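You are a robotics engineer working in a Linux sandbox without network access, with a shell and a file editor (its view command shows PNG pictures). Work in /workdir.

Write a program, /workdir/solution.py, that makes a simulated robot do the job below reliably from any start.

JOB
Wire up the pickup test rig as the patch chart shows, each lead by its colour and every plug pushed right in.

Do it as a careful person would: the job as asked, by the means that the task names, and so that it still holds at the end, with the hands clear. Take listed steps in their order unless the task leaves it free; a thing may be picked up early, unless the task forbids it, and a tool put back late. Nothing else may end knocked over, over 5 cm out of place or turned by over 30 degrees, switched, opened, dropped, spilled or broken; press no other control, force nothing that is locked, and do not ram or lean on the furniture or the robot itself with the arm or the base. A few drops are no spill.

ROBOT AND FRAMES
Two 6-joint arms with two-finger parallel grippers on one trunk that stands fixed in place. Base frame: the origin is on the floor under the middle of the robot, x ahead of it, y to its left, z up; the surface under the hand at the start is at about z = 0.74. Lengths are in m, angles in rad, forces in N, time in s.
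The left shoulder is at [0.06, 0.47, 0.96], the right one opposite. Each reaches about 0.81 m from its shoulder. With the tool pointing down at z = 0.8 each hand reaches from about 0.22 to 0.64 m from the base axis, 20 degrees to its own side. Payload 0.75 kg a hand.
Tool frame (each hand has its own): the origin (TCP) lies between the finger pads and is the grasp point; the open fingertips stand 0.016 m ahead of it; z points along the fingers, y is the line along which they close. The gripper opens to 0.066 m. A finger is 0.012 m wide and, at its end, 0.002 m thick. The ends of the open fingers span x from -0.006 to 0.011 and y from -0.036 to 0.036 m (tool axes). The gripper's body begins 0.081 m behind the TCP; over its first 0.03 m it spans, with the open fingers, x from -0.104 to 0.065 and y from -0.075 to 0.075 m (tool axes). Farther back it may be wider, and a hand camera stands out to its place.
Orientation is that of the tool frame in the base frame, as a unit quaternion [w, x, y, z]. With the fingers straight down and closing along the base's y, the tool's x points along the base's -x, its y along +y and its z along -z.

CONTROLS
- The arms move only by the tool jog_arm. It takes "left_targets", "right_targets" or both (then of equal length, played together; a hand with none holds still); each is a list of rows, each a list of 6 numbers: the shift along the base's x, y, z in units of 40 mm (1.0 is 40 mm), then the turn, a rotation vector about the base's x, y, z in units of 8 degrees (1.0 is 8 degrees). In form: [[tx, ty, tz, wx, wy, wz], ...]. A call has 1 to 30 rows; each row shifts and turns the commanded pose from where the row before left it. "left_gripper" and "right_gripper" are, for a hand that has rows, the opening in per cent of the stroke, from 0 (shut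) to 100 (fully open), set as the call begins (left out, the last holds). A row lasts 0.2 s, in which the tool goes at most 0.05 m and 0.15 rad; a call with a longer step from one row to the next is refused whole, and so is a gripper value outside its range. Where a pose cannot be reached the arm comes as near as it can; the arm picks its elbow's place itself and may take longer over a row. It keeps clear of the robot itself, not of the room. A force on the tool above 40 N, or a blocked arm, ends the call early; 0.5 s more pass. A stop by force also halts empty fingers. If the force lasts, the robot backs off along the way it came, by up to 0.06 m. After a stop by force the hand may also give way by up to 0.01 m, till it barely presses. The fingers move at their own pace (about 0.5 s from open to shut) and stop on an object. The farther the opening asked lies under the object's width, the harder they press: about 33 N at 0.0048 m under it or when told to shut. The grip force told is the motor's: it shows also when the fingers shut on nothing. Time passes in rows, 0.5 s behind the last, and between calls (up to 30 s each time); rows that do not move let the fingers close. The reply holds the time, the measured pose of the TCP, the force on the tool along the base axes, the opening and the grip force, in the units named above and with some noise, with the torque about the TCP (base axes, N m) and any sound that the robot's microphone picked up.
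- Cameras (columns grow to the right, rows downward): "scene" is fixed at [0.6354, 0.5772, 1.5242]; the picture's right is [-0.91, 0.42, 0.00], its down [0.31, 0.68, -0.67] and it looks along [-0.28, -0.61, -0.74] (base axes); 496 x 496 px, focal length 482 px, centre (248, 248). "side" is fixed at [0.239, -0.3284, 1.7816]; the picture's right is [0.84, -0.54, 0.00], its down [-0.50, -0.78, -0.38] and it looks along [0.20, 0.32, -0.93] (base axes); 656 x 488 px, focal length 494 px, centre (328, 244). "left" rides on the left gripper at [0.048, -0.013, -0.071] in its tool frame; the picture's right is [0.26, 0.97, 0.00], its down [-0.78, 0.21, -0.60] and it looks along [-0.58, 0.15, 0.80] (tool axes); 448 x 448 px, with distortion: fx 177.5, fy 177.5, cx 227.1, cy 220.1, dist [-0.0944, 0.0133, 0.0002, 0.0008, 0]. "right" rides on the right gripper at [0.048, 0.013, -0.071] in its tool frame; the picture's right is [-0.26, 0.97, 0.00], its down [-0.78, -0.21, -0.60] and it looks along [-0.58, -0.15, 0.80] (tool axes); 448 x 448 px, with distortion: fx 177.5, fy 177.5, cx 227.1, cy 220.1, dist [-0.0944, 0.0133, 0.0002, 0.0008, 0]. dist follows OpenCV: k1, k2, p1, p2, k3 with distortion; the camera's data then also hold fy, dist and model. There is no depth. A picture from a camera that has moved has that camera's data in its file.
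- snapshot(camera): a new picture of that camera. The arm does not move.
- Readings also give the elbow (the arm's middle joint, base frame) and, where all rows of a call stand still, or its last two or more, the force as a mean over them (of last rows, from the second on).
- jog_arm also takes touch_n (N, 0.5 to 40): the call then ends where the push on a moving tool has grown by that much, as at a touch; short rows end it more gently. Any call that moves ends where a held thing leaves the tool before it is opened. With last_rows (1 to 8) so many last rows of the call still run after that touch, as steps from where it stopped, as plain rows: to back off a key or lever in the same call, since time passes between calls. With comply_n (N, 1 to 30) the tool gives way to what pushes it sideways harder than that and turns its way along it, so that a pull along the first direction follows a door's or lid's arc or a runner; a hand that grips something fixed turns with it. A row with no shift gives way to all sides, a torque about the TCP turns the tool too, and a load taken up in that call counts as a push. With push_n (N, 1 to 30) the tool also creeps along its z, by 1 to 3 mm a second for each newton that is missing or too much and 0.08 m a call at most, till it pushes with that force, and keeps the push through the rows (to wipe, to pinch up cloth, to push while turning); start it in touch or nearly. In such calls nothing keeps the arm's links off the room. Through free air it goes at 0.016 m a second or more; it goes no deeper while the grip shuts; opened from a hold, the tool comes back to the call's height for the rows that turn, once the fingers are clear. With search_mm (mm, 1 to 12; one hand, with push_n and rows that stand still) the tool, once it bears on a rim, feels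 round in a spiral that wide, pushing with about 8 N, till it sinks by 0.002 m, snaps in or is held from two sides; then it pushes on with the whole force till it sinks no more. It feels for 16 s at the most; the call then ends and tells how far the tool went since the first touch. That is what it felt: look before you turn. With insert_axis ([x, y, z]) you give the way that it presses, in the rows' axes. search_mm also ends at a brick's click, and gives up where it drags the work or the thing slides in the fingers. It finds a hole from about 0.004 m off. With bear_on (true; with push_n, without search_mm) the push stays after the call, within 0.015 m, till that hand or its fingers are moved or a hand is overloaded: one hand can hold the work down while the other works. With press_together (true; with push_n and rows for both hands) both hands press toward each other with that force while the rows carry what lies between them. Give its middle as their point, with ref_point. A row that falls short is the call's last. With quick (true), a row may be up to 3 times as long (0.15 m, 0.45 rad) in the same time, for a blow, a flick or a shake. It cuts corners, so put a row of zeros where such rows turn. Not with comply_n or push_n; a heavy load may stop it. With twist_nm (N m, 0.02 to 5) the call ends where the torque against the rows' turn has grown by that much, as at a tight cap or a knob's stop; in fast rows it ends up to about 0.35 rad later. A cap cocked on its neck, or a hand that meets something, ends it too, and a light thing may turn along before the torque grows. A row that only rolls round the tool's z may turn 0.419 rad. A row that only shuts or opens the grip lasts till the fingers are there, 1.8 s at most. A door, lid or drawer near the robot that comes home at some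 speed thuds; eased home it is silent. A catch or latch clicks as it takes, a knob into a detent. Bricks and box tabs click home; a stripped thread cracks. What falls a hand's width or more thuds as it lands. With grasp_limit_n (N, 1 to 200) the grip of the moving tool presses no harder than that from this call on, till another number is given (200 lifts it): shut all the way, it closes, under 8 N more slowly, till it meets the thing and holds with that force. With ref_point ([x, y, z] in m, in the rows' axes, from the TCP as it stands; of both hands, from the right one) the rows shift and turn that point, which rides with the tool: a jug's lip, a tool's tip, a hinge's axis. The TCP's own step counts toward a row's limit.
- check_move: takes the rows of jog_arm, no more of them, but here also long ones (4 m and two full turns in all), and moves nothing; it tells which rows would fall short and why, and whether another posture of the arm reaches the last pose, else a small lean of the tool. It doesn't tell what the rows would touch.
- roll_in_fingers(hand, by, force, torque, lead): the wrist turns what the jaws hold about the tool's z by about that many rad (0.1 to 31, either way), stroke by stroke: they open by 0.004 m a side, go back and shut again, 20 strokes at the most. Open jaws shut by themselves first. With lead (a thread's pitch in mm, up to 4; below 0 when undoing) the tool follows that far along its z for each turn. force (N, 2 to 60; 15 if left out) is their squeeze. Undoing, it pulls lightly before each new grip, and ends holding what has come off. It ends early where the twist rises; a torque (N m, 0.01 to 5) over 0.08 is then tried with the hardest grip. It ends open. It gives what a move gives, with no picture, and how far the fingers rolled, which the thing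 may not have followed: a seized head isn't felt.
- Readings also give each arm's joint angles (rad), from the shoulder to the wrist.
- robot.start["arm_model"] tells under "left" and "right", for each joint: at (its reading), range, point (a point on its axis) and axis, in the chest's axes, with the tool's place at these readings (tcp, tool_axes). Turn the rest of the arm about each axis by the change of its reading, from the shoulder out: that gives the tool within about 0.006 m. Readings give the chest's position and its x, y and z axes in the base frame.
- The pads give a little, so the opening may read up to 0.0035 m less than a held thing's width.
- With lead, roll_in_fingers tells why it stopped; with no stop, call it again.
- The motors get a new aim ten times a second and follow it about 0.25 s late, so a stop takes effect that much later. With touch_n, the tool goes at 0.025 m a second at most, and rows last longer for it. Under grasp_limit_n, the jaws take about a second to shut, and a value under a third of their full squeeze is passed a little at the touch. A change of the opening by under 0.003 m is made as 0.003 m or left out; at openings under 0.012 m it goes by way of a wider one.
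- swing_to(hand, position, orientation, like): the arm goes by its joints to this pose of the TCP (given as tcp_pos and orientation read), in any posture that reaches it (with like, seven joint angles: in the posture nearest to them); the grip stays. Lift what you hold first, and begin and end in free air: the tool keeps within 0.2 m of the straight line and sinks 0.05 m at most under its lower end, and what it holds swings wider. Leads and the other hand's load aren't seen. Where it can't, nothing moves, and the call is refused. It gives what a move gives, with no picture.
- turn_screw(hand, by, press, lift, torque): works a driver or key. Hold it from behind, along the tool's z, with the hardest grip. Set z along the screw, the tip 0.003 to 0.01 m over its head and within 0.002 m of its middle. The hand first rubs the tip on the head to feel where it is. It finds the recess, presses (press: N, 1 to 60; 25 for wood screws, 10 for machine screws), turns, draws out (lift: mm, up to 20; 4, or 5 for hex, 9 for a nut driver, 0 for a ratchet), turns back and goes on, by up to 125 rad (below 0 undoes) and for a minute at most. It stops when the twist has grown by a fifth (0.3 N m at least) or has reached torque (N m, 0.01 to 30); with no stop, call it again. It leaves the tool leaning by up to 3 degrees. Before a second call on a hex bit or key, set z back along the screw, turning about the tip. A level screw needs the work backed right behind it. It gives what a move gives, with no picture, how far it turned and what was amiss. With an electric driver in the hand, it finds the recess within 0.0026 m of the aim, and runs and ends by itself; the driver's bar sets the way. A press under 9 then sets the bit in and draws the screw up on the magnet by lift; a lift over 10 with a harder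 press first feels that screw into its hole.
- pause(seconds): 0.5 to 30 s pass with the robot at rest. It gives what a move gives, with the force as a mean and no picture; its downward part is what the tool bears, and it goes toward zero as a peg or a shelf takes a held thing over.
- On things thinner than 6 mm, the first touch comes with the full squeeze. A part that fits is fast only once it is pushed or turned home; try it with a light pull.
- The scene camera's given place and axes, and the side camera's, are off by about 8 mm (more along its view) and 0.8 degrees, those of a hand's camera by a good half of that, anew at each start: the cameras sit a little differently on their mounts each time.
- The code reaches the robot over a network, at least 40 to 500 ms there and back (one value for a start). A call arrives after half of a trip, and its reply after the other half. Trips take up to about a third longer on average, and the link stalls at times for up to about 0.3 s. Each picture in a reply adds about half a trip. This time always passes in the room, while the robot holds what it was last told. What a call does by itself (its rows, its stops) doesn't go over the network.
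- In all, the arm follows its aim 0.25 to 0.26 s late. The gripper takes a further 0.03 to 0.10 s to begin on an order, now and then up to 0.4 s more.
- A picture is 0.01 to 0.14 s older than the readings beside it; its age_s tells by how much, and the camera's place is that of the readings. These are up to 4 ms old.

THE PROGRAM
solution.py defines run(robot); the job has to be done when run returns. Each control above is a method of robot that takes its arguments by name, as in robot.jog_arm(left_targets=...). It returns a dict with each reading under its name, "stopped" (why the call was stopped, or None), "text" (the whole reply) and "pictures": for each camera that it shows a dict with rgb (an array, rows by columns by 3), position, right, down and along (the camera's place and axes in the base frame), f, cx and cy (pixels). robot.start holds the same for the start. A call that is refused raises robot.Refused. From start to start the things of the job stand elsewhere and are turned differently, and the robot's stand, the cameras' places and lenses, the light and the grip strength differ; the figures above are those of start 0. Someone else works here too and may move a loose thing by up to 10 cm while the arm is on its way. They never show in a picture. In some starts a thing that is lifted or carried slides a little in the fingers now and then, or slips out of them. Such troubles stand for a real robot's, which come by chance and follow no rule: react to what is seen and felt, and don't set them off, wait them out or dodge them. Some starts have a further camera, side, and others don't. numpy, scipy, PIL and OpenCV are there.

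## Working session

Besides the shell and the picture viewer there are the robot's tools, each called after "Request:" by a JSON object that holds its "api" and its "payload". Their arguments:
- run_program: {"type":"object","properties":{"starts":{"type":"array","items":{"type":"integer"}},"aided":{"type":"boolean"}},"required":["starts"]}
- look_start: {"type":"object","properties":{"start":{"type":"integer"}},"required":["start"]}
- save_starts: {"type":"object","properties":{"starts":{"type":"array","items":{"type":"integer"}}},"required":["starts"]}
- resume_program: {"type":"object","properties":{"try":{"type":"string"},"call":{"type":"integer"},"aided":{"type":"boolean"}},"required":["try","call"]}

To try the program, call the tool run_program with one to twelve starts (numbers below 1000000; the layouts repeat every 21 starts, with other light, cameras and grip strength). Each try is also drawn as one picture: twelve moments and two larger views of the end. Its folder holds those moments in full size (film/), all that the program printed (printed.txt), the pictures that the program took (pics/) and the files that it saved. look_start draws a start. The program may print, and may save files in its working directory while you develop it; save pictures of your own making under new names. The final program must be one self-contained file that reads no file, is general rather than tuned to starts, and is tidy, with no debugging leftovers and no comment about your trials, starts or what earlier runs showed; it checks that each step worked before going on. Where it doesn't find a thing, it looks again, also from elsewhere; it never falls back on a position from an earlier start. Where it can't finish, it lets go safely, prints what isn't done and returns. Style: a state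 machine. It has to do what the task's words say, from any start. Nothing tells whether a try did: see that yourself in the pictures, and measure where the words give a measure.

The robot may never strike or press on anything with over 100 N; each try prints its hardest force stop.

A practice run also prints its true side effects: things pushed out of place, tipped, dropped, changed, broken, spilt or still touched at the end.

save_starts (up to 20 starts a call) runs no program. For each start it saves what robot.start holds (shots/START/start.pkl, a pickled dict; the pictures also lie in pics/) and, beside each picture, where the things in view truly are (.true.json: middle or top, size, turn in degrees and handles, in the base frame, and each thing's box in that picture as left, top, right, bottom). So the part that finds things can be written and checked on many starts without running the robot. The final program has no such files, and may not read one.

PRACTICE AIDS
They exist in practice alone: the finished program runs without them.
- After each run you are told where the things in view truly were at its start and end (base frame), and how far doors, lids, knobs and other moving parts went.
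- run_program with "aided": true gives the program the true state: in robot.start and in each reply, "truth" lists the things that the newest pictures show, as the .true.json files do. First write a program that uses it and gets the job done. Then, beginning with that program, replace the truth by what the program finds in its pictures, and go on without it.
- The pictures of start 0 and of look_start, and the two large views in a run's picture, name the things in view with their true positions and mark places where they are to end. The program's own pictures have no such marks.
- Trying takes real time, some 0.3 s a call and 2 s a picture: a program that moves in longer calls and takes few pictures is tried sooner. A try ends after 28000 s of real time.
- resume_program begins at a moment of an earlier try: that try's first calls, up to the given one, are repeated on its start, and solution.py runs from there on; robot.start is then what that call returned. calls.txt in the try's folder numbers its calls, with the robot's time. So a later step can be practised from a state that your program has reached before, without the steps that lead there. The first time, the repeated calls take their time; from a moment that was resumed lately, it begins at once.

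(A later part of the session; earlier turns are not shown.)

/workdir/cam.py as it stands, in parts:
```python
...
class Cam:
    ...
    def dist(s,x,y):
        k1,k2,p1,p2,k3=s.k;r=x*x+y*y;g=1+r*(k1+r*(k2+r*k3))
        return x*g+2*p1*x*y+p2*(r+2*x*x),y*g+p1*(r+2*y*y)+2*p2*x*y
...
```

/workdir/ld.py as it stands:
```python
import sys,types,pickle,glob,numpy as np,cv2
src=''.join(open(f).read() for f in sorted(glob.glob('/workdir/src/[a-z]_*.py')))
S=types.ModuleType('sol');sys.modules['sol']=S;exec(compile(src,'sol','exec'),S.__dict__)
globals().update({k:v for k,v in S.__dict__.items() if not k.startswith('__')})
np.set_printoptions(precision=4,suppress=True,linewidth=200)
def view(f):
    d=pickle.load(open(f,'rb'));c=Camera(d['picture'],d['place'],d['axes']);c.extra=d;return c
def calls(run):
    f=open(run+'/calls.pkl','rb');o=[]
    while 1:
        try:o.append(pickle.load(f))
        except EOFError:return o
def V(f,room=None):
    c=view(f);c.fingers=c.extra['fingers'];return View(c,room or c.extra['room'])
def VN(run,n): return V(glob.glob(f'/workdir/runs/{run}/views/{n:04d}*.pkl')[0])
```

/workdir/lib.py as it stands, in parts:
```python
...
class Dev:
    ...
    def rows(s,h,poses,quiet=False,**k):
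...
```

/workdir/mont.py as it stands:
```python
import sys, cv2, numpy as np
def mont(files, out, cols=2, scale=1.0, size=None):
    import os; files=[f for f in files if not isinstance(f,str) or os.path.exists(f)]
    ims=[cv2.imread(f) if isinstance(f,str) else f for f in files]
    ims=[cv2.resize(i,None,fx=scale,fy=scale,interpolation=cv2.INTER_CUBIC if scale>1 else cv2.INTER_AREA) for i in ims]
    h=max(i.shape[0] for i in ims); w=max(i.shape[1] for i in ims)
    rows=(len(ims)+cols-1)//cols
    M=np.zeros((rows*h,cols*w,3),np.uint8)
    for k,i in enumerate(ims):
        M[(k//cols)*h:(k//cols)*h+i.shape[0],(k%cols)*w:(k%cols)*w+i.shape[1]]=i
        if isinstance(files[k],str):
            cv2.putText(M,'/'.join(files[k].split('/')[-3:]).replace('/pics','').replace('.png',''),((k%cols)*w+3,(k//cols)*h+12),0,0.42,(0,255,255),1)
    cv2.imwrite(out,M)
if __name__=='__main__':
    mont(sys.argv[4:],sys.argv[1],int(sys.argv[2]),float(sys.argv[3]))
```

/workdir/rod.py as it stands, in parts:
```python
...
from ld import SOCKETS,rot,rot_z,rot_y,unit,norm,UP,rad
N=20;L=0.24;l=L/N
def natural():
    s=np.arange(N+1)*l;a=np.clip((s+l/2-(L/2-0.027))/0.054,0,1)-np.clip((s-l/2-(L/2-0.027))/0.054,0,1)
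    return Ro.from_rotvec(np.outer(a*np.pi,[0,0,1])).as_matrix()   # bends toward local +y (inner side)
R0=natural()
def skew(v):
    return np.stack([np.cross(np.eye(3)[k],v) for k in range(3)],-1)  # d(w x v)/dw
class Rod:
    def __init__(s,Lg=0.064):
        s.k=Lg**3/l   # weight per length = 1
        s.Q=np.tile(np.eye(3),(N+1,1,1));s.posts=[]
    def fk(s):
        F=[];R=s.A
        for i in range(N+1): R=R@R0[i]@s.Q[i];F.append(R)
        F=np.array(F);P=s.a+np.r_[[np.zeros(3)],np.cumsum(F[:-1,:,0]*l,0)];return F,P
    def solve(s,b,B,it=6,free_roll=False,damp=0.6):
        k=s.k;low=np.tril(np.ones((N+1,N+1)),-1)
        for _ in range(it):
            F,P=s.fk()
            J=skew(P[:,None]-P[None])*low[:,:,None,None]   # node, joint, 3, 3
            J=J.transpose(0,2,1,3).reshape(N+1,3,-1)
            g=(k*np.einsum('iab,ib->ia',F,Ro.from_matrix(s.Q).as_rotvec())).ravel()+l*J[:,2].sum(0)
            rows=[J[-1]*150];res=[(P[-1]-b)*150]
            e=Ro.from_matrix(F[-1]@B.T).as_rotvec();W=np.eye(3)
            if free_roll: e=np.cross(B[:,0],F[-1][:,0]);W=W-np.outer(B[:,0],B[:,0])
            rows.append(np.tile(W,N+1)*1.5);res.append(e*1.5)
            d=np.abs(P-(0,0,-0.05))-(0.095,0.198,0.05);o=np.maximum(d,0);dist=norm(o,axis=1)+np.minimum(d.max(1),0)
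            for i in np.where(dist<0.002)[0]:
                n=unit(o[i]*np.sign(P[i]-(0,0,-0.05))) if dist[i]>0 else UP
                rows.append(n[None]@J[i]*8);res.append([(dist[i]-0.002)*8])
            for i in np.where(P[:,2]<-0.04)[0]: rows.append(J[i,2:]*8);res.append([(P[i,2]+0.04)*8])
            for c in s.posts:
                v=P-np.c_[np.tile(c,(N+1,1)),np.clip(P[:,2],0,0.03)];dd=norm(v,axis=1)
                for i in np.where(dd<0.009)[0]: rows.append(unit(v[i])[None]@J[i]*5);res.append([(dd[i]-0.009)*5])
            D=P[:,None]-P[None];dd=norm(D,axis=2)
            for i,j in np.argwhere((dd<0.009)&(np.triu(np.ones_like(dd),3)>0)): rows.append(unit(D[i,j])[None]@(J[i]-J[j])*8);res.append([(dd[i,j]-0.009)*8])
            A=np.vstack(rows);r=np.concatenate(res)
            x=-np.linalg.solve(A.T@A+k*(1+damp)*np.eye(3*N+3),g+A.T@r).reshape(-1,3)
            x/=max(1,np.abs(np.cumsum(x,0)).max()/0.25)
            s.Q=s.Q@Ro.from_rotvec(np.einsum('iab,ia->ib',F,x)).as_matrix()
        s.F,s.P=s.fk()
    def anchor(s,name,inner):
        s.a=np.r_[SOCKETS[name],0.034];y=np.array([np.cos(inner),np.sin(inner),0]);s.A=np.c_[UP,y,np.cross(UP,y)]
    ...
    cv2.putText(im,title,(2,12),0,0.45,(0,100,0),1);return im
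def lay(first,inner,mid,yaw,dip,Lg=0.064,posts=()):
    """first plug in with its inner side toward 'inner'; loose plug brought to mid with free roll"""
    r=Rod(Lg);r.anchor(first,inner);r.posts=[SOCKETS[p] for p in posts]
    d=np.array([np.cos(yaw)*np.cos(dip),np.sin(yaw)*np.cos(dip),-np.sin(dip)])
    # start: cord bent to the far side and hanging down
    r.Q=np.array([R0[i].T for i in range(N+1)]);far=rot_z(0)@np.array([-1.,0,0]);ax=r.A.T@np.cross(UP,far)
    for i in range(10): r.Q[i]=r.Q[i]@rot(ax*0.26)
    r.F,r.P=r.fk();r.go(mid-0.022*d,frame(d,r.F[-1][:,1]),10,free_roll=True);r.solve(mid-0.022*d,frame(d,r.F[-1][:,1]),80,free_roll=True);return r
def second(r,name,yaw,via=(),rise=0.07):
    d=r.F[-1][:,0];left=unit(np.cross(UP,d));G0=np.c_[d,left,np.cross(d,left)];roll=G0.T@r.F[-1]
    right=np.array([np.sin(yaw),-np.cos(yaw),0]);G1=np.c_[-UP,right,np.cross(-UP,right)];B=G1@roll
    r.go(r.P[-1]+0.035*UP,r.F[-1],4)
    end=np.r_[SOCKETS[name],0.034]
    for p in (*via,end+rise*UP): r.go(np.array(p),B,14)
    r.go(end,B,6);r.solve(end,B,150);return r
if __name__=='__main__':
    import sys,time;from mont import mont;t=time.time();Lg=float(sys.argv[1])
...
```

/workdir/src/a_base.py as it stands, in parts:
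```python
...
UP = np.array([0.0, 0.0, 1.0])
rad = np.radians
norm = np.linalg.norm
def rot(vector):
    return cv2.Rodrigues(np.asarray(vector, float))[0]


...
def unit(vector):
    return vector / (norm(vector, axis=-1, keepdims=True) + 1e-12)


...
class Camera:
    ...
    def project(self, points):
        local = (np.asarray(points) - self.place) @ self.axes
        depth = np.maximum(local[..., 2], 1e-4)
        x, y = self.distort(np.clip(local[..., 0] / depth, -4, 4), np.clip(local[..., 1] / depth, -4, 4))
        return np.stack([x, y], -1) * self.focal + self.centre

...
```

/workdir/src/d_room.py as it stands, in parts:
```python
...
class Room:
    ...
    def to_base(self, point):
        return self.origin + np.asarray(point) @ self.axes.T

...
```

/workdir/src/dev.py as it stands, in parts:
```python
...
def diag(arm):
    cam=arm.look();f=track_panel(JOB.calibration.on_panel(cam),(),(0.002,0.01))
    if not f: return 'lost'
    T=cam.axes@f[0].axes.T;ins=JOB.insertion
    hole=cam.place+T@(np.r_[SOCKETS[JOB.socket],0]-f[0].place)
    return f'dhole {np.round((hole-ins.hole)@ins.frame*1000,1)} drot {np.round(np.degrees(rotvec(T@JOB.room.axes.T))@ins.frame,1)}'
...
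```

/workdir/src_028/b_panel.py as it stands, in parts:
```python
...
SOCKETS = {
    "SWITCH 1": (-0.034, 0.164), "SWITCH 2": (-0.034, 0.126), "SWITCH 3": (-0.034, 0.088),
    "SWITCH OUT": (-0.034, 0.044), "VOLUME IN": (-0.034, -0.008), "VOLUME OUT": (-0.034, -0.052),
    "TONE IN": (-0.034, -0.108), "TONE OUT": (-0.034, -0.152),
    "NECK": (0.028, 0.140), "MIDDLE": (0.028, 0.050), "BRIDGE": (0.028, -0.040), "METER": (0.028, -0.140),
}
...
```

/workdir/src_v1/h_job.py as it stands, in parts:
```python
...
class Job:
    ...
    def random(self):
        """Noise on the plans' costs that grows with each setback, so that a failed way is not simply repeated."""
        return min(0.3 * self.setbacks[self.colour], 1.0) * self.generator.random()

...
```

View /workdir/m.png

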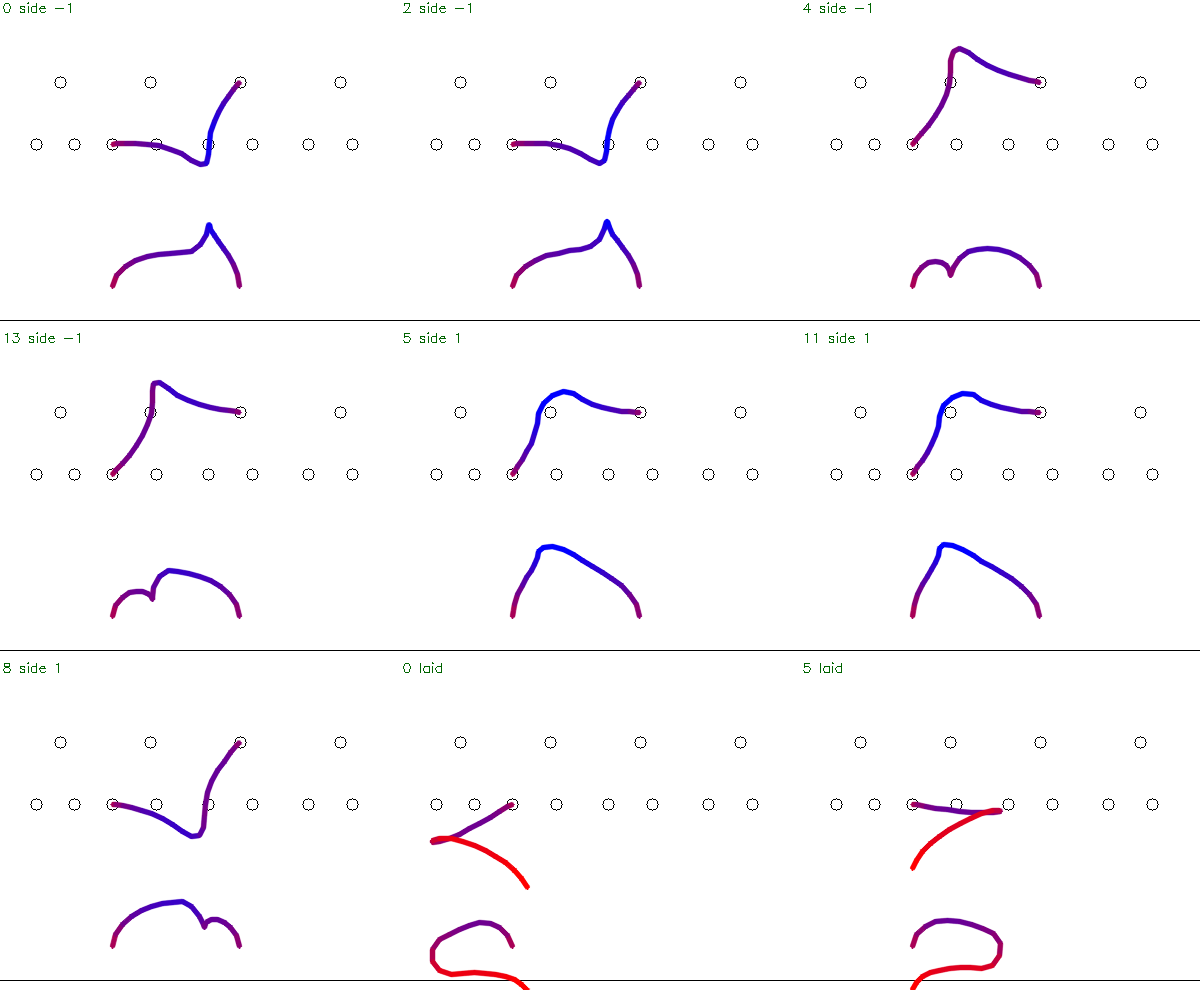

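```bash
cd /workdir && cat > rod2.py <<'E'
import sys,glob,re
import rod;from rod import *
from ld import V,VN
from mont import mont
rod.L=float(sys.argv[1]);rod.l=rod.L/N;rod.R0=natural()
C={0:(-1,0,(-133,66),-158,39,-7),2:(-1,-7,(-131,94),-167,42,-7),4:(-1,15,(-162,108),-168,26,0),5:(1,0,(-115,92),166,41,0),11:(1,15,(-123,91),161,42,0),8:(1,22,(-147,90),-175,31,0)}
ims=[]
for s,(side,y1,m,yaw,dip,y2) in C.items():
    log=open(f'runs/029_start{s}/log.txt').read();n=int(re.search(r'\[(\d+)\] SEATED SWITCH 3',log).group(1))
    f=[f for f in sorted(glob.glob(f'runs/029_start{s}/views/*blue_wide.pkl')) if int(f.split('/')[-1][:4])>n][0];v=V(f);im=cv2.resize((255*(v.camera.rgb[...,::-1]/255.)**0.7).astype(np.uint8),None,fx=2,fy=2)
    for Lg,c in ((0.04,(0,0,255)),(0.052,(0,255,0)),(0.064,(0,255,255))):
        r=lay('SWITCH 3',rad(y1-90*side),np.r_[m,-24]/1000,rad(yaw),rad(dip),Lg,['MIDDLE','SWITCH 2'])
        p=v.camera.project(v.room.to_base(r.P))*2+.5;cv2.polylines(im,[p.astype(np.int32)],False,c,1,cv2.LINE_AA)
    ims.append(cv2.getRectSubPix(im,(480,480),tuple(map(float,p.mean(0)))))
mont(ims,'m.png',3)
E
OMP_NUM_THREADS=1 python3 rod2.py 0.23 && echo ok
```

```text
ok
```

View /workdir/m.png

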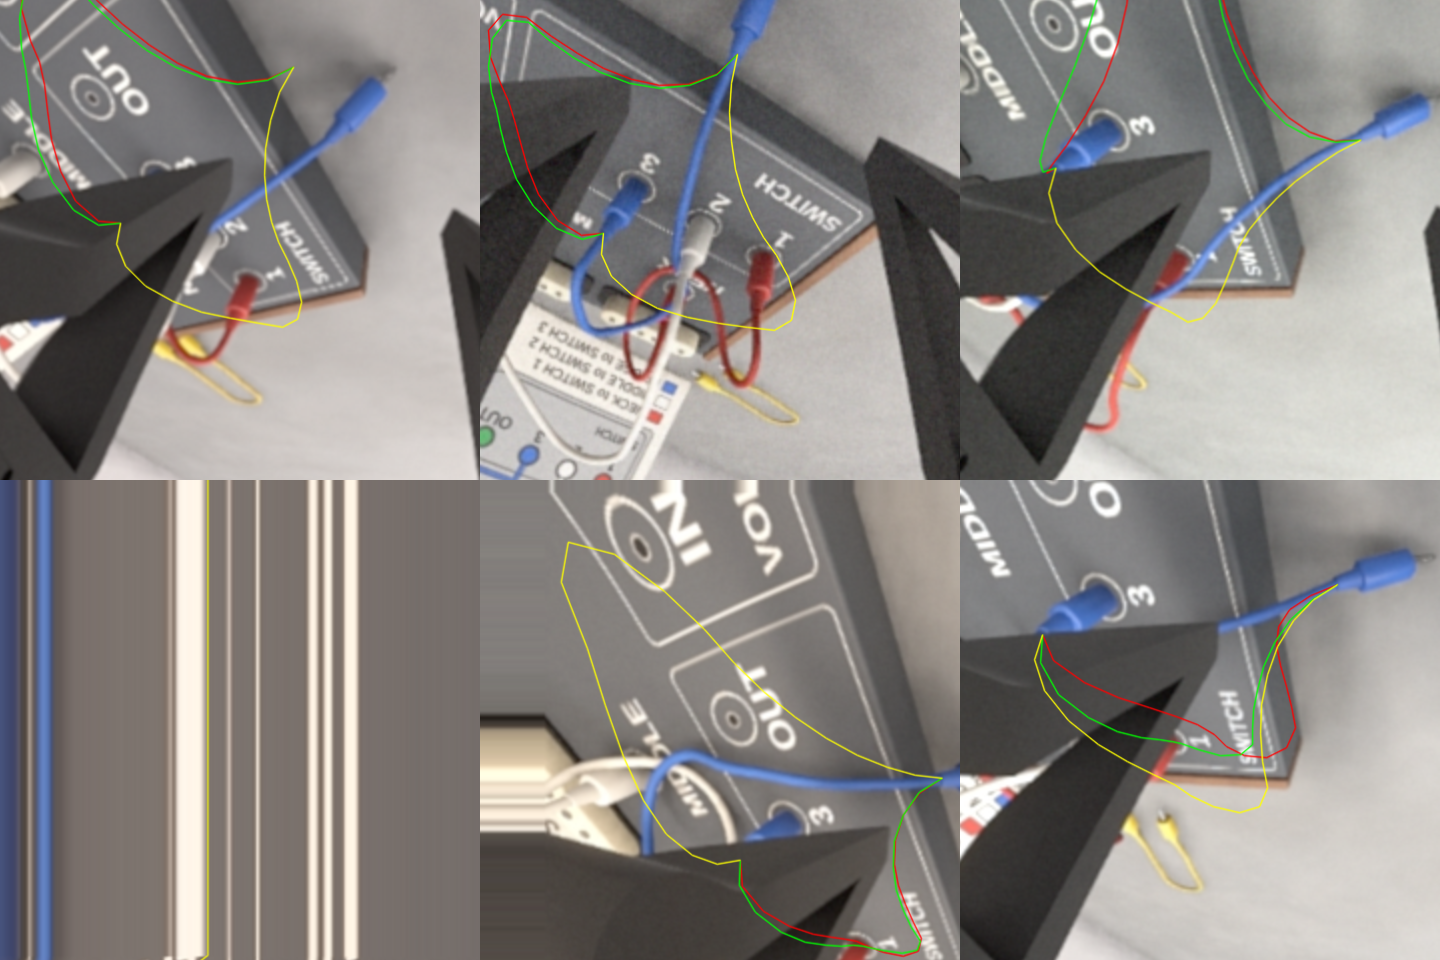

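```bash
cd /workdir && python3 - <<'E'
s=open('rod.py').read()
s=s.replace("def solve(s,b,B,it=6,free_roll=False,damp=0.6):","def solve(s,b,B,it=6,free_roll=False,damp=0.6,hinge=False):")
s=s.replace("            rows.append(np.tile(W,N+1)*1.5);res.append(e*1.5)\n","""            rows.append(np.tile(W,N+1)*1.5);res.append(e*1.5)
            if hinge:
                Jt=lambda p:skew(p-P).transpose(1,0,2).reshape(3,-1)
                tip=P[-1]+0.048*F[-1][:,0];rows=[Jt(tip)*100];res=[(tip-b)*100];g=g+s.W*Jt(P[-1]+0.024*F[-1][:,0])[2]
                if P[-1][2]<-0.036: rows.append(J[-1,2:]*30);res.append([(P[-1][2]+0.036)*30])
""")
s=s.replace("s.posts=[]","s.posts=[];s.W=PW").replace("N=20;L=0.24","PW=0.25;N=20;L=0.24")
i=s.index('def lay(');j=s.index('def second(')
s=s[:i]+'''def lay(first,side,yaw,tip,Lg=0.064,posts=(),via=(),over=None,depth=0.0):
    """first plug carried in with the fingers toward yaw, the partner on 'side'; the loose plug's tip stays at tip"""
    r=Rod(Lg);r.anchor(first,yaw-side*np.pi/2);r.posts=[SOCKETS[p] for p in posts];end=r.a.copy()
    far=np.array([np.cos(yaw),np.sin(yaw),0]);tip=np.r_[tip,-0.040]
    over=np.r_[tip[:2] if over is None else over,0]-0.035*far;r.a=np.r_[over[:2],-0.042+0.185+0.022]
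    r.Q=np.array([R0[i].T for i in range(N+1)]);ax=r.A.T@np.cross(UP,far)
    for i in range(5): r.Q[i]=r.Q[i]@rot(ax*np.pi/5)
    r.solve(tip,r.A,60,hinge=True)
    for p in (*via,end+0.034*UP,end+depth*UP):
        for a in np.linspace(r.a,p,int(norm(r.a-p)/0.012)+2)[1:]: r.a=a;r.solve(tip,r.A,8,hinge=True)
    r.solve(tip,r.A,60,hinge=True);return r
'''+s[j:s.index("if __name__")]
open('rod.py','w').write(s)
E
cat > rod2.py <<'E'
import sys,glob,re
import rod;from rod import *
from ld import V,VN
from mont import mont
C={0:(-1,0,(-133,66),-158,39,-7),2:(-1,-7,(-131,94),-167,42,-7),4:(-1,15,(-162,108),-168,26,0),5:(1,0,(-115,92),166,41,0),11:(1,15,(-123,91),161,42,0),8:(1,22,(-147,90),-175,31,0)}
ims=[]
for s,(side,y1,m,yaw,dip,y2) in C.items():
    log=open(f'runs/029_start{s}/log.txt').read();n=int(re.search(r'\[(\d+)\] (SEATED|STUCK) SWITCH 3',log).group(1))
    f=[f for f in sorted(glob.glob(f'runs/029_start{s}/views/*blue_wide.pkl')) if int(f.split('/')[-1][:4])>n][0];v=V(f);im=cv2.resize((255*(v.camera.rgb[...,::-1]/255.)**0.7).astype(np.uint8),None,fx=2,fy=2)
    tip=np.array(m)/1000+0.026*np.cos(rad(dip))*np.array([np.cos(rad(yaw)),np.sin(rad(yaw))]);o=[]
    for (L,Lg,W),c in zip(eval(sys.argv[1]),((0,0,255),(0,255,0),(0,255,255))):
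        rod.L=L;rod.l=rod.L/N;rod.R0=natural();rod.PW=W
        r=lay('SWITCH 3',side,rad(y1),tip,Lg,['MIDDLE','SWITCH 2'],over=(-0.16,0.088));d=r.F[-1][:,0];o.append((round(np.degrees(np.arctan2(d[1],d[0]))),round(np.degrees(-np.arcsin(d[2])))))
        p=v.camera.project(v.room.to_base(r.P))*2+.5;cv2.polylines(im,[p.astype(np.int32)],False,c,1,cv2.LINE_AA)
    print(s,yaw,dip,o)
    ims.append(cv2.getRectSubPix(im,(480,480),tuple(map(float,v.camera.project(v.room.to_base((-0.05,0.09,0.02)))*2))))
mont(ims,'m.png',3)
E
OMP_NUM_THREADS=1 python3 rod2.py '(0.21,0.045,0.25),(0.21,0.064,0.25),(0.23,0.055,0.25)' && echo ok
```

```text
0 -158 39 [(-142, 19), (-135, 17), (-138, 20)]
2 -167 42 [(-153, 27), (-150, 28), (-149, 27)]
4 -168 26 [(-161, 5), (-165, 12), (-165, 6)]
5 166 41 [(141, 35), (140, 34), (146, 37)]
11 161 42 [(150, 34), (139, 28), (148, 33)]
8 -175 31 [(160, 12), (153, 16), (155, 19)]
ok
```

View /workdir/m.png

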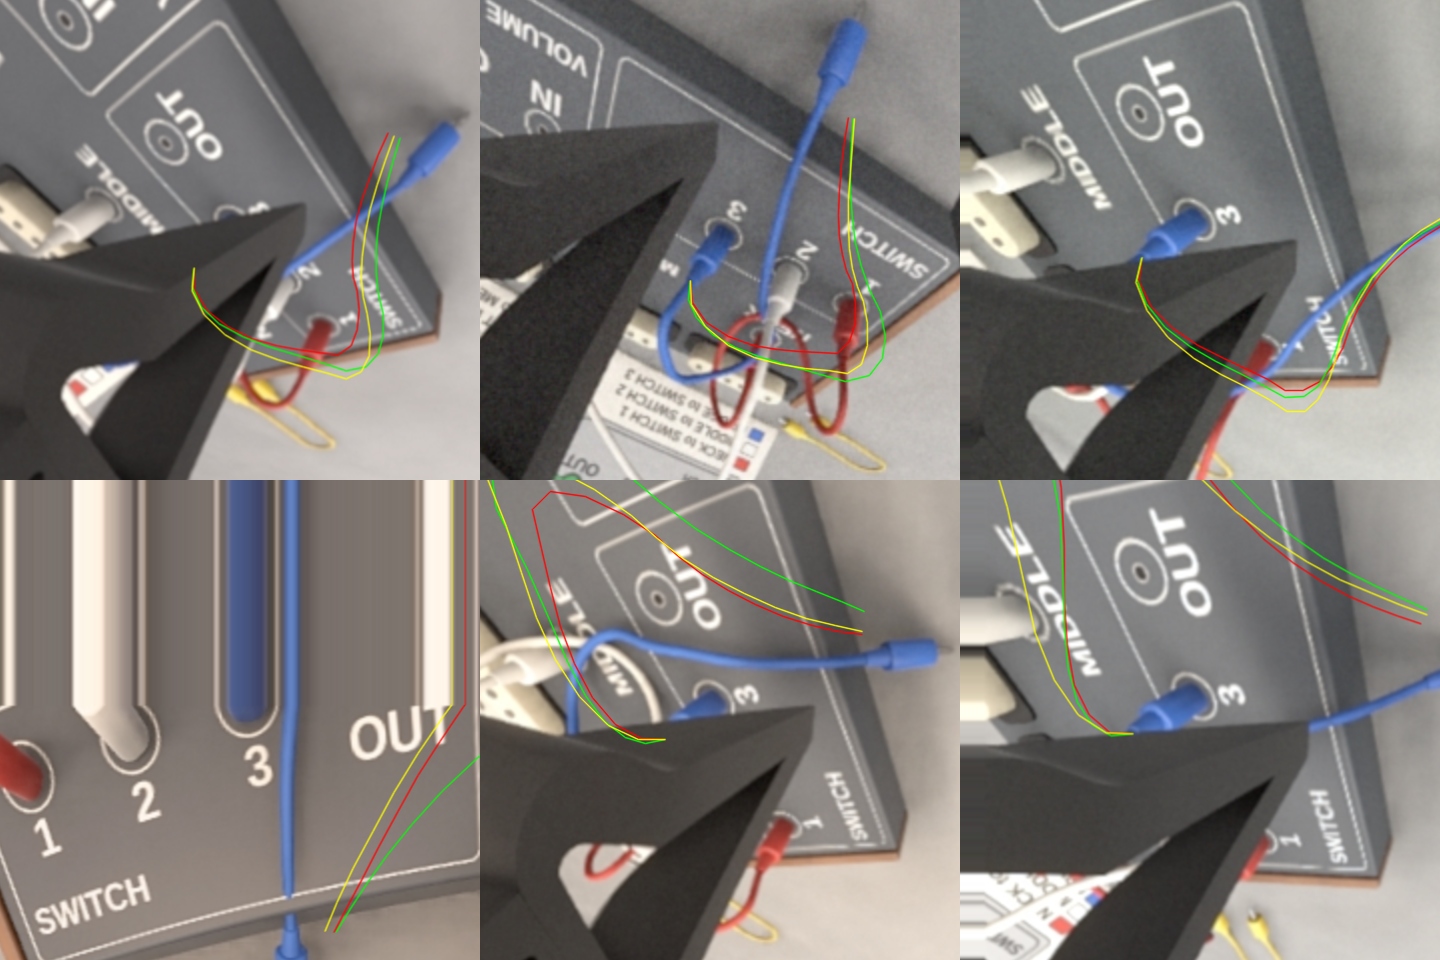

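```bash
cd /workdir && python3 - <<'E'
s=open('rod.py').read()
s=s.replace("        for _ in range(it):\n            F,P=s.fk()\n","        Pold=s.fk()[1] if not hasattr(s,'P') else s.P;Qold=s.Q.copy()\n        for _ in range(it):\n            F,P=s.fk()\n")
s=s.replace("rows.append(n[None]@J[i]*8);res.append([(dist[i]-0.002)*8])","""rows.append(n[None]@J[i]*3);res.append([(dist[i]-0.002)*3])
                T=np.eye(3)-np.outer(n,n);slip=T@(P[i]-Pold[i]);w=np.sqrt(MU*9*(0.002-dist[i])/(norm(slip)+3e-4));rows.append(T@J[i]*w);res.append(slip*w)""")
s=s.replace("            x=-np.linalg.solve(A.T@A+k*(1+damp)*np.eye(3*N+3),g+A.T@r).reshape(-1,3)","""            dq=Ro.from_matrix(Qold.transpose(0,2,1)@s.Q).as_rotvec();kf=k*FR/(norm(dq,axis=1)+0.003);g=g+(kf[:,None]*np.einsum('iab,ib->ia',F,dq)).ravel()
            x=-np.linalg.solve(A.T@A+np.diag(k*(1+damp)+np.repeat(kf,3)),g+A.T@r).reshape(-1,3)""")
s=s.replace("PW=0.25;","MU=1;FR=0.0;PW=0.25;").replace("r.solve(tip,r.A,8,hinge=True)","r.solve(tip,r.A,16,hinge=True)")
open('rod.py','w').write(s)
s=open('rod2.py').read()
s=s.replace("(L,Lg,W),c","(L,Lg,W,rod.MU,rod.FR),c");open('rod2.py','w').write(s)
E
OMP_NUM_THREADS=1 python3 rod2.py '(0.22,0.055,0.15,1,0),(0.22,0.055,0.15,1,0.06),(0.22,0.05,0.15,1,0.2)' && echo ok
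```

```text
0 -158 39 [(-136, 14), (-151, 23), (-154, 25)]
2 -167 42 [(-150, 23), (-170, 27), (176, 26)]
4 -168 26 [(-167, 7), (-172, 14), (179, 16)]
5 166 41 [(134, 27), (154, 31), (178, 33)]
11 161 42 [(140, 25), (163, 29), (-178, 29)]
8 -175 31 [(159, 15), (176, 21), (-177, 19)]
ok
```

View /workdir/m.png

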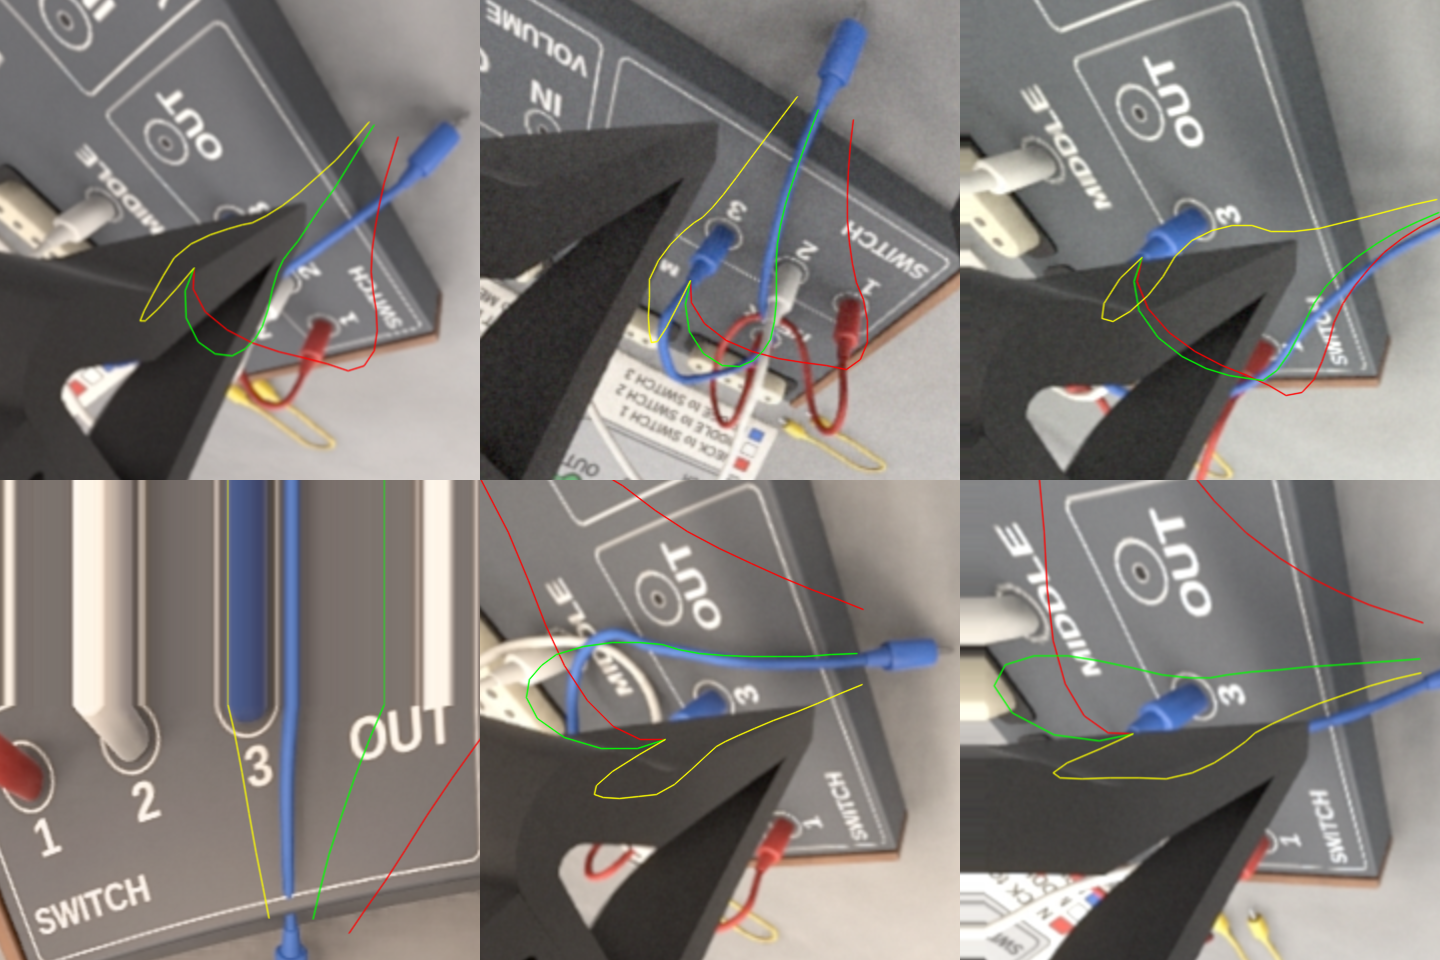

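```bash
cd /workdir && cat > rod3.py <<'E'
import sys,itertools
import rod;from rod import *
from multiprocessing import Pool
def rand(g):
    rod.L=g.uniform(0.22,0.24);rod.l=rod.L/N;rod.R0=natural();rod.PW=g.uniform(0.08,0.2);rod.FR=g.uniform(0.035,0.08);return g.uniform(0.05,0.065)
def dense(r): t=np.linspace(0,N,6*N);return np.stack([np.interp(t,np.arange(N+1),r.P[:,k]) for k in range(3)],1)
def near(r,name,h=0.016):
    P=dense(r);P=P[P[:,2]>-0.005];return np.hypot(norm(P[:,:2]-SOCKETS[name],axis=1),np.maximum(P[:,2]-h,0)).min()*1000
def trial(a):
    first,sec,posts,later,y1,side,dy,y2,via,seed=a;g=np.random.default_rng(seed);Lg=rand(g)
    land=np.array([-0.16,SOCKETS[first][1]+dy]);tip=land+g.normal(0,(0.012,0.012))+(0.005,0)
    v=tip-SOCKETS[first];tip=SOCKETS[first]+v*min(1,0.19/norm(v))
    r=lay(first,side,rad(y1+g.uniform(-8,8)),tip,Lg,posts,over=land);own=near(r,first,0.012);d=r.F[-1][:,0];yw=np.degrees(np.arctan2(-d[1],-d[0]))
    a0,b0=np.array(SOCKETS[first]),np.array(SOCKETS[sec])
    V=[np.r_[a0+0.18*unit(b0-a0),0.075]] if via=='s' else [np.r_[b0+(0.05,0),0.1]] if via=='b' else []
    second(r,sec,rad(y2+g.uniform(-8,8)),V,rise=0.04 if V else 0.07)
    return own,yw,near(r,sec,0.012),min(near(r,n) for n in later),dense(r)[:,2].min()*1000,min(near(r,n,0.08) for n in later)
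def table(first,sec,posts,later,Y1,Y2,DY,vias=('',),n=6):
    for y1,side,dy,y2,via in itertools.product(Y1,(1,-1),DY,Y2,vias):
        R=np.array(pool.map(trial,[(first,sec,posts,later,y1,side,dy,y2,via,k) for k in range(n)]))
        print(f'{first[:8]:8} y1 {y1:3} side {side:2} dy {dy:5} y2 {y2:3} {via:1} own1 {R[:,0].min():3.0f}/{np.median(R[:,0]):3.0f} loose {np.median(R[:,1]):4.0f} own2 {R[:,2].min():3.0f} later {R[:,3].min():3.0f}/{np.median(R[:,3]):3.0f} low {R[:,4].min():3.0f} over {R[:,5].min():3.0f}/{np.median(R[:,5]):3.0f}',flush=True)
pool=Pool(2)
for a in sys.argv[1:]: eval(a)
E
time OMP_NUM_THREADS=1 python3 rod3.py "table('SWITCH 3','BRIDGE',['MIDDLE','SWITCH 2'],['SWITCH OUT','VOLUME IN','VOLUME OUT'],(0,22),(0,),(0,-0.04,-0.08),('','b'))"
```

```text
SWITCH 3 y1   0 side  1 dy     0 y2   0   own1  16/ 22 loose  -29 own2  22 later  48/ 48 low  21 over  32/ 40
SWITCH 3 y1   0 side  1 dy     0 y2   0 b own1  16/ 22 loose  -29 own2  22 later  48/ 48 low  23 over  31/ 41
SWITCH 3 y1   0 side  1 dy -0.04 y2   0   own1  22/ 22 loose  -17 own2  22 later  48/ 48 low  22 over  32/ 40
SWITCH 3 y1   0 side  1 dy -0.04 y2   0 b own1  22/ 22 loose  -17 own2  22 later  48/ 48 low  25 over  31/ 41
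SWITCH 3 y1   0 side  1 dy -0.08 y2   0   own1  22/ 22 loose   -2 own2  22 later  48/ 48 low  26 over  31/ 40
SWITCH 3 y1   0 side  1 dy -0.08 y2   0 b own1  22/ 22 loose   -2 own2  22 later  48/ 48 low  29 over  30/ 40
SWITCH 3 y1   0 side -1 dy     0 y2   0   own1   1/ 22 loose   15 own2  22 later  48/ 48 low  34 over   3/ 18
SWITCH 3 y1   0 side -1 dy     0 y2   0 b own1   1/ 22 loose   15 own2  22 later  22/ 42 low  21 over   1/  3
SWITCH 3 y1   0 side -1 dy -0.04 y2   0   own1   4/ 17 loose   28 own2  22 later  25/ 48 low  34 over   0/  9
SWITCH 3 y1   0 side -1 dy -0.04 y2   0 b own1   4/ 17 loose   28 own2  22 later  21/ 42 low  18 over   1/  3
SWITCH 3 y1   0 side -1 dy -0.08 y2   0   own1  14/ 19 loose   37 own2  22 later  19/ 48 low  30 over   1/  6
SWITCH 3 y1   0 side -1 dy -0.08 y2   0 b own1  14/ 19 loose   37 own2  22 later  18/ 37 low  29 over   1/  4
SWITCH 3 y1  22 side  1 dy     0 y2   0   own1   4/ 16 loose  -11 own2  22 later  48/ 48 low  26 over  30/ 41
SWITCH 3 y1  22 side  1 dy     0 y2   0 b own1   4/ 16 loose  -11 own2  22 later  48/ 48 low  28 over  29/ 41
SWITCH 3 y1  22 side  1 dy -0.04 y2   0   own1  21/ 22 loose   -0 own2  22 later  48/ 48 low  24 over  29/ 41
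SWITCH 3 y1  22 side  1 dy -0.04 y2   0 b own1  21/ 22 loose   -0 own2  22 later  48/ 48 low  27 over  27/ 41
SWITCH 3 y1  22 side  1 dy -0.08 y2   0   own1  22/ 22 loose   13 own2  22 later  48/ 48 low  27 over  28/ 41
SWITCH 3 y1  22 side  1 dy -0.08 y2   0 b own1  22/ 22 loose   13 own2  22 later  48/ 48 low  30 over  26/ 41
SWITCH 3 y1  22 side -1 dy     0 y2   0   own1  22/ 22 loose   22 own2  22 later  25/ 46 low  31 over   1/  6
SWITCH 3 y1  22 side -1 dy     0 y2   0 b own1  22/ 22 loose   22 own2  22 later  18/ 30 low  16 over   1/  1
SWITCH 3 y1  22 side -1 dy -0.04 y2   0   own1  11/ 22 loose   34 own2  22 later  24/ 47 low  33 over   4/  7
SWITCH 3 y1  22 side -1 dy -0.04 y2   0 b own1  11/ 22 loose   34 own2  22 later  18/ 29 low  13 over   1/  1
SWITCH 3 y1  22 side -1 dy -0.08 y2   0   own1   3/ 22 loose   43 own2  22 later  20/ 44 low  31 over   4/  7
SWITCH 3 y1  22 side -1 dy -0.08 y2   0 b own1   3/ 22 loose   43 own2  22 later  19/ 30 low  11 over   1/  4
real	0m40.202s
user	1m18.597s
sys	0m0.175s
```

```bash
cd /workdir && sed -i 's/min(near(r,n) for n in later)/min([near(r,n) for n in later]+[99])/; s/min(near(r,n,0.08) for n in later)/min([near(r,n,0.08) for n in later]+[99])/' rod3.py && time OMP_NUM_THREADS=1 python3 rod3.py "table('NECK','SWITCH 1',[],['SWITCH 2','SWITCH 3','MIDDLE'],(0,),(0,),(0.03,-0.04,-0.08))" "table('SWITCH 1','NECK',[],['SWITCH 2','SWITCH 3','MIDDLE'],(0,),(30,),(-0.02,-0.064))" "table('SWITCH 2','MIDDLE',['NECK','SWITCH 1'],['SWITCH 3','SWITCH OUT'],(22,45,80),(10,),(-0.026,-0.07))" "table('MIDDLE','SWITCH 2',['NECK','SWITCH 1'],['SWITCH 3','SWITCH OUT'],(10,),(25,70),(0.05,0,-0.05))" | sed -E 's/ +/ /g'
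```

```text
NECK y1 0 side 1 dy 0.03 y2 0 own1 22/ 22 loose -33 own2 22 later 25/ 39 low 16 over 14/ 16
NECK y1 0 side 1 dy -0.04 y2 0 own1 22/ 22 loose -18 own2 22 later 28/ 41 low 20 over 14/ 15
NECK y1 0 side 1 dy -0.08 y2 0 own1 22/ 22 loose -9 own2 22 later 28/ 41 low 20 over 13/ 15
NECK y1 0 side -1 dy 0.03 y2 0 own1 22/ 22 loose 10 own2 22 later 42/ 42 low 19 over 38/ 38
NECK y1 0 side -1 dy -0.04 y2 0 own1 4/ 22 loose 26 own2 22 later 42/ 42 low 11 over 38/ 38
NECK y1 0 side -1 dy -0.08 y2 0 own1 11/ 22 loose 27 own2 22 later 42/ 42 low 11 over 38/ 38
SWITCH 1 y1 0 side 1 dy -0.02 y2 30 own1 22/ 22 loose -21 own2 22 later 42/ 42 low 14 over 38/ 38
SWITCH 1 y1 0 side 1 dy -0.064 y2 30 own1 22/ 22 loose -8 own2 22 later 42/ 42 low 16 over 38/ 38
SWITCH 1 y1 0 side -1 dy -0.02 y2 30 own1 7/ 20 loose 22 own2 22 later 42/ 42 low 28 over 30/ 38
SWITCH 1 y1 0 side -1 dy -0.064 y2 30 own1 11/ 19 loose 33 own2 22 later 42/ 42 low 29 over 25/ 38
SWITCH 2 y1 22 side 1 dy -0.026 y2 10 own1 15/ 22 loose -4 own2 22 later 42/ 42 low 19 over 36/ 38
SWITCH 2 y1 22 side 1 dy -0.07 y2 10 own1 22/ 22 loose 10 own2 22 later 42/ 42 low 20 over 36/ 38
SWITCH 2 y1 22 side -1 dy -0.026 y2 10 own1 15/ 22 loose 30 own2 22 later 42/ 42 low 34 over 5/ 35
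SWITCH 2 y1 22 side -1 dy -0.07 y2 10 own1 5/ 22 loose 40 own2 22 later 16/ 42 low 23 over 1/ 6
SWITCH 2 y1 45 side 1 dy -0.026 y2 10 own1 1/ 10 loose 4 own2 22 later 42/ 42 low 23 over 34/ 38
SWITCH 2 y1 45 side 1 dy -0.07 y2 10 own1 1/ 19 loose 20 own2 22 later 42/ 42 low 21 over 34/ 38
SWITCH 2 y1 45 side -1 dy -0.026 y2 10 own1 22/ 22 loose 35 own2 22 later 42/ 42 low 34 over 8/ 26
SWITCH 2 y1 45 side -1 dy -0.07 y2 10 own1 22/ 22 loose 48 own2 22 later 15/ 42 low 20 over 1/ 10
SWITCH 2 y1 80 side 1 dy -0.026 y2 10 own1 16/ 22 loose 20 own2 22 later 42/ 42 low 24 over 28/ 38
SWITCH 2 y1 80 side 1 dy -0.07 y2 10 own1 9/ 22 loose 34 own2 22 later 42/ 42 low 26 over 29/ 38
SWITCH 2 y1 80 side -1 dy -0.026 y2 10 own1 22/ 22 loose 44 own2 22 later 12/ 42 low 10 over 4/ 10
SWITCH 2 y1 80 side -1 dy -0.07 y2 10 own1 22/ 22 loose 58 own2 22 later 8/ 35 low 5 over 1/ 3
MIDDLE y1 10 side 1 dy 0.05 y2 25 own1 11/ 22 loose -30 own2 22 later 17/ 38 low 31 over 1/ 6
MIDDLE y1 10 side 1 dy 0.05 y2 70 own1 11/ 22 loose -30 own2 22 later 11/ 36 low 24 over 3/ 5
MIDDLE y1 10 side 1 dy 0 y2 25 own1 22/ 22 loose -18 own2 22 later 7/ 33 low 18 over 0/ 4
MIDDLE y1 10 side 1 dy 0 y2 70 own1 22/ 22 loose -18 own2 22 later 0/ 27 low 9 over 0/ 3
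MIDDLE y1 10 side 1 dy -0.05 y2 25 own1 22/ 22 loose -10 own2 22 later 13/ 36 low 27 over 1/ 1
MIDDLE y1 10 side 1 dy -0.05 y2 70 own1 22/ 22 loose -10 own2 22 later 11/ 30 low 22 over 2/ 5
MIDDLE y1 10 side -1 dy 0.05 y2 25 own1 22/ 22 loose 11 own2 22 later 42/ 42 low 24 over 35/ 38
MIDDLE y1 10 side -1 dy 0.05 y2 70 own1 22/ 22 loose 11 own2 22 later 42/ 42 low 30 over 32/ 38
MIDDLE y1 10 side -1 dy 0 y2 25 own1 22/ 22 loose 20 own2 22 later 42/ 42 low 22 over 35/ 38
MIDDLE y1 10 side -1 dy 0 y2 70 own1 22/ 22 loose 20 own2 22 later 42/ 42 low 29 over 33/ 38
MIDDLE y1 10 side -1 dy -0.05 y2 25 own1 22/ 22 loose 32 own2 22 later 42/ 42 low 14 over 35/ 38
MIDDLE y1 10 side -1 dy -0.05 y2 70 own1 22/ 22 loose 32 own2 22 later 42/ 42 low 19 over 33/ 38
real	0m51.794s
user	1m41.860s
sys	0m0.118s
```

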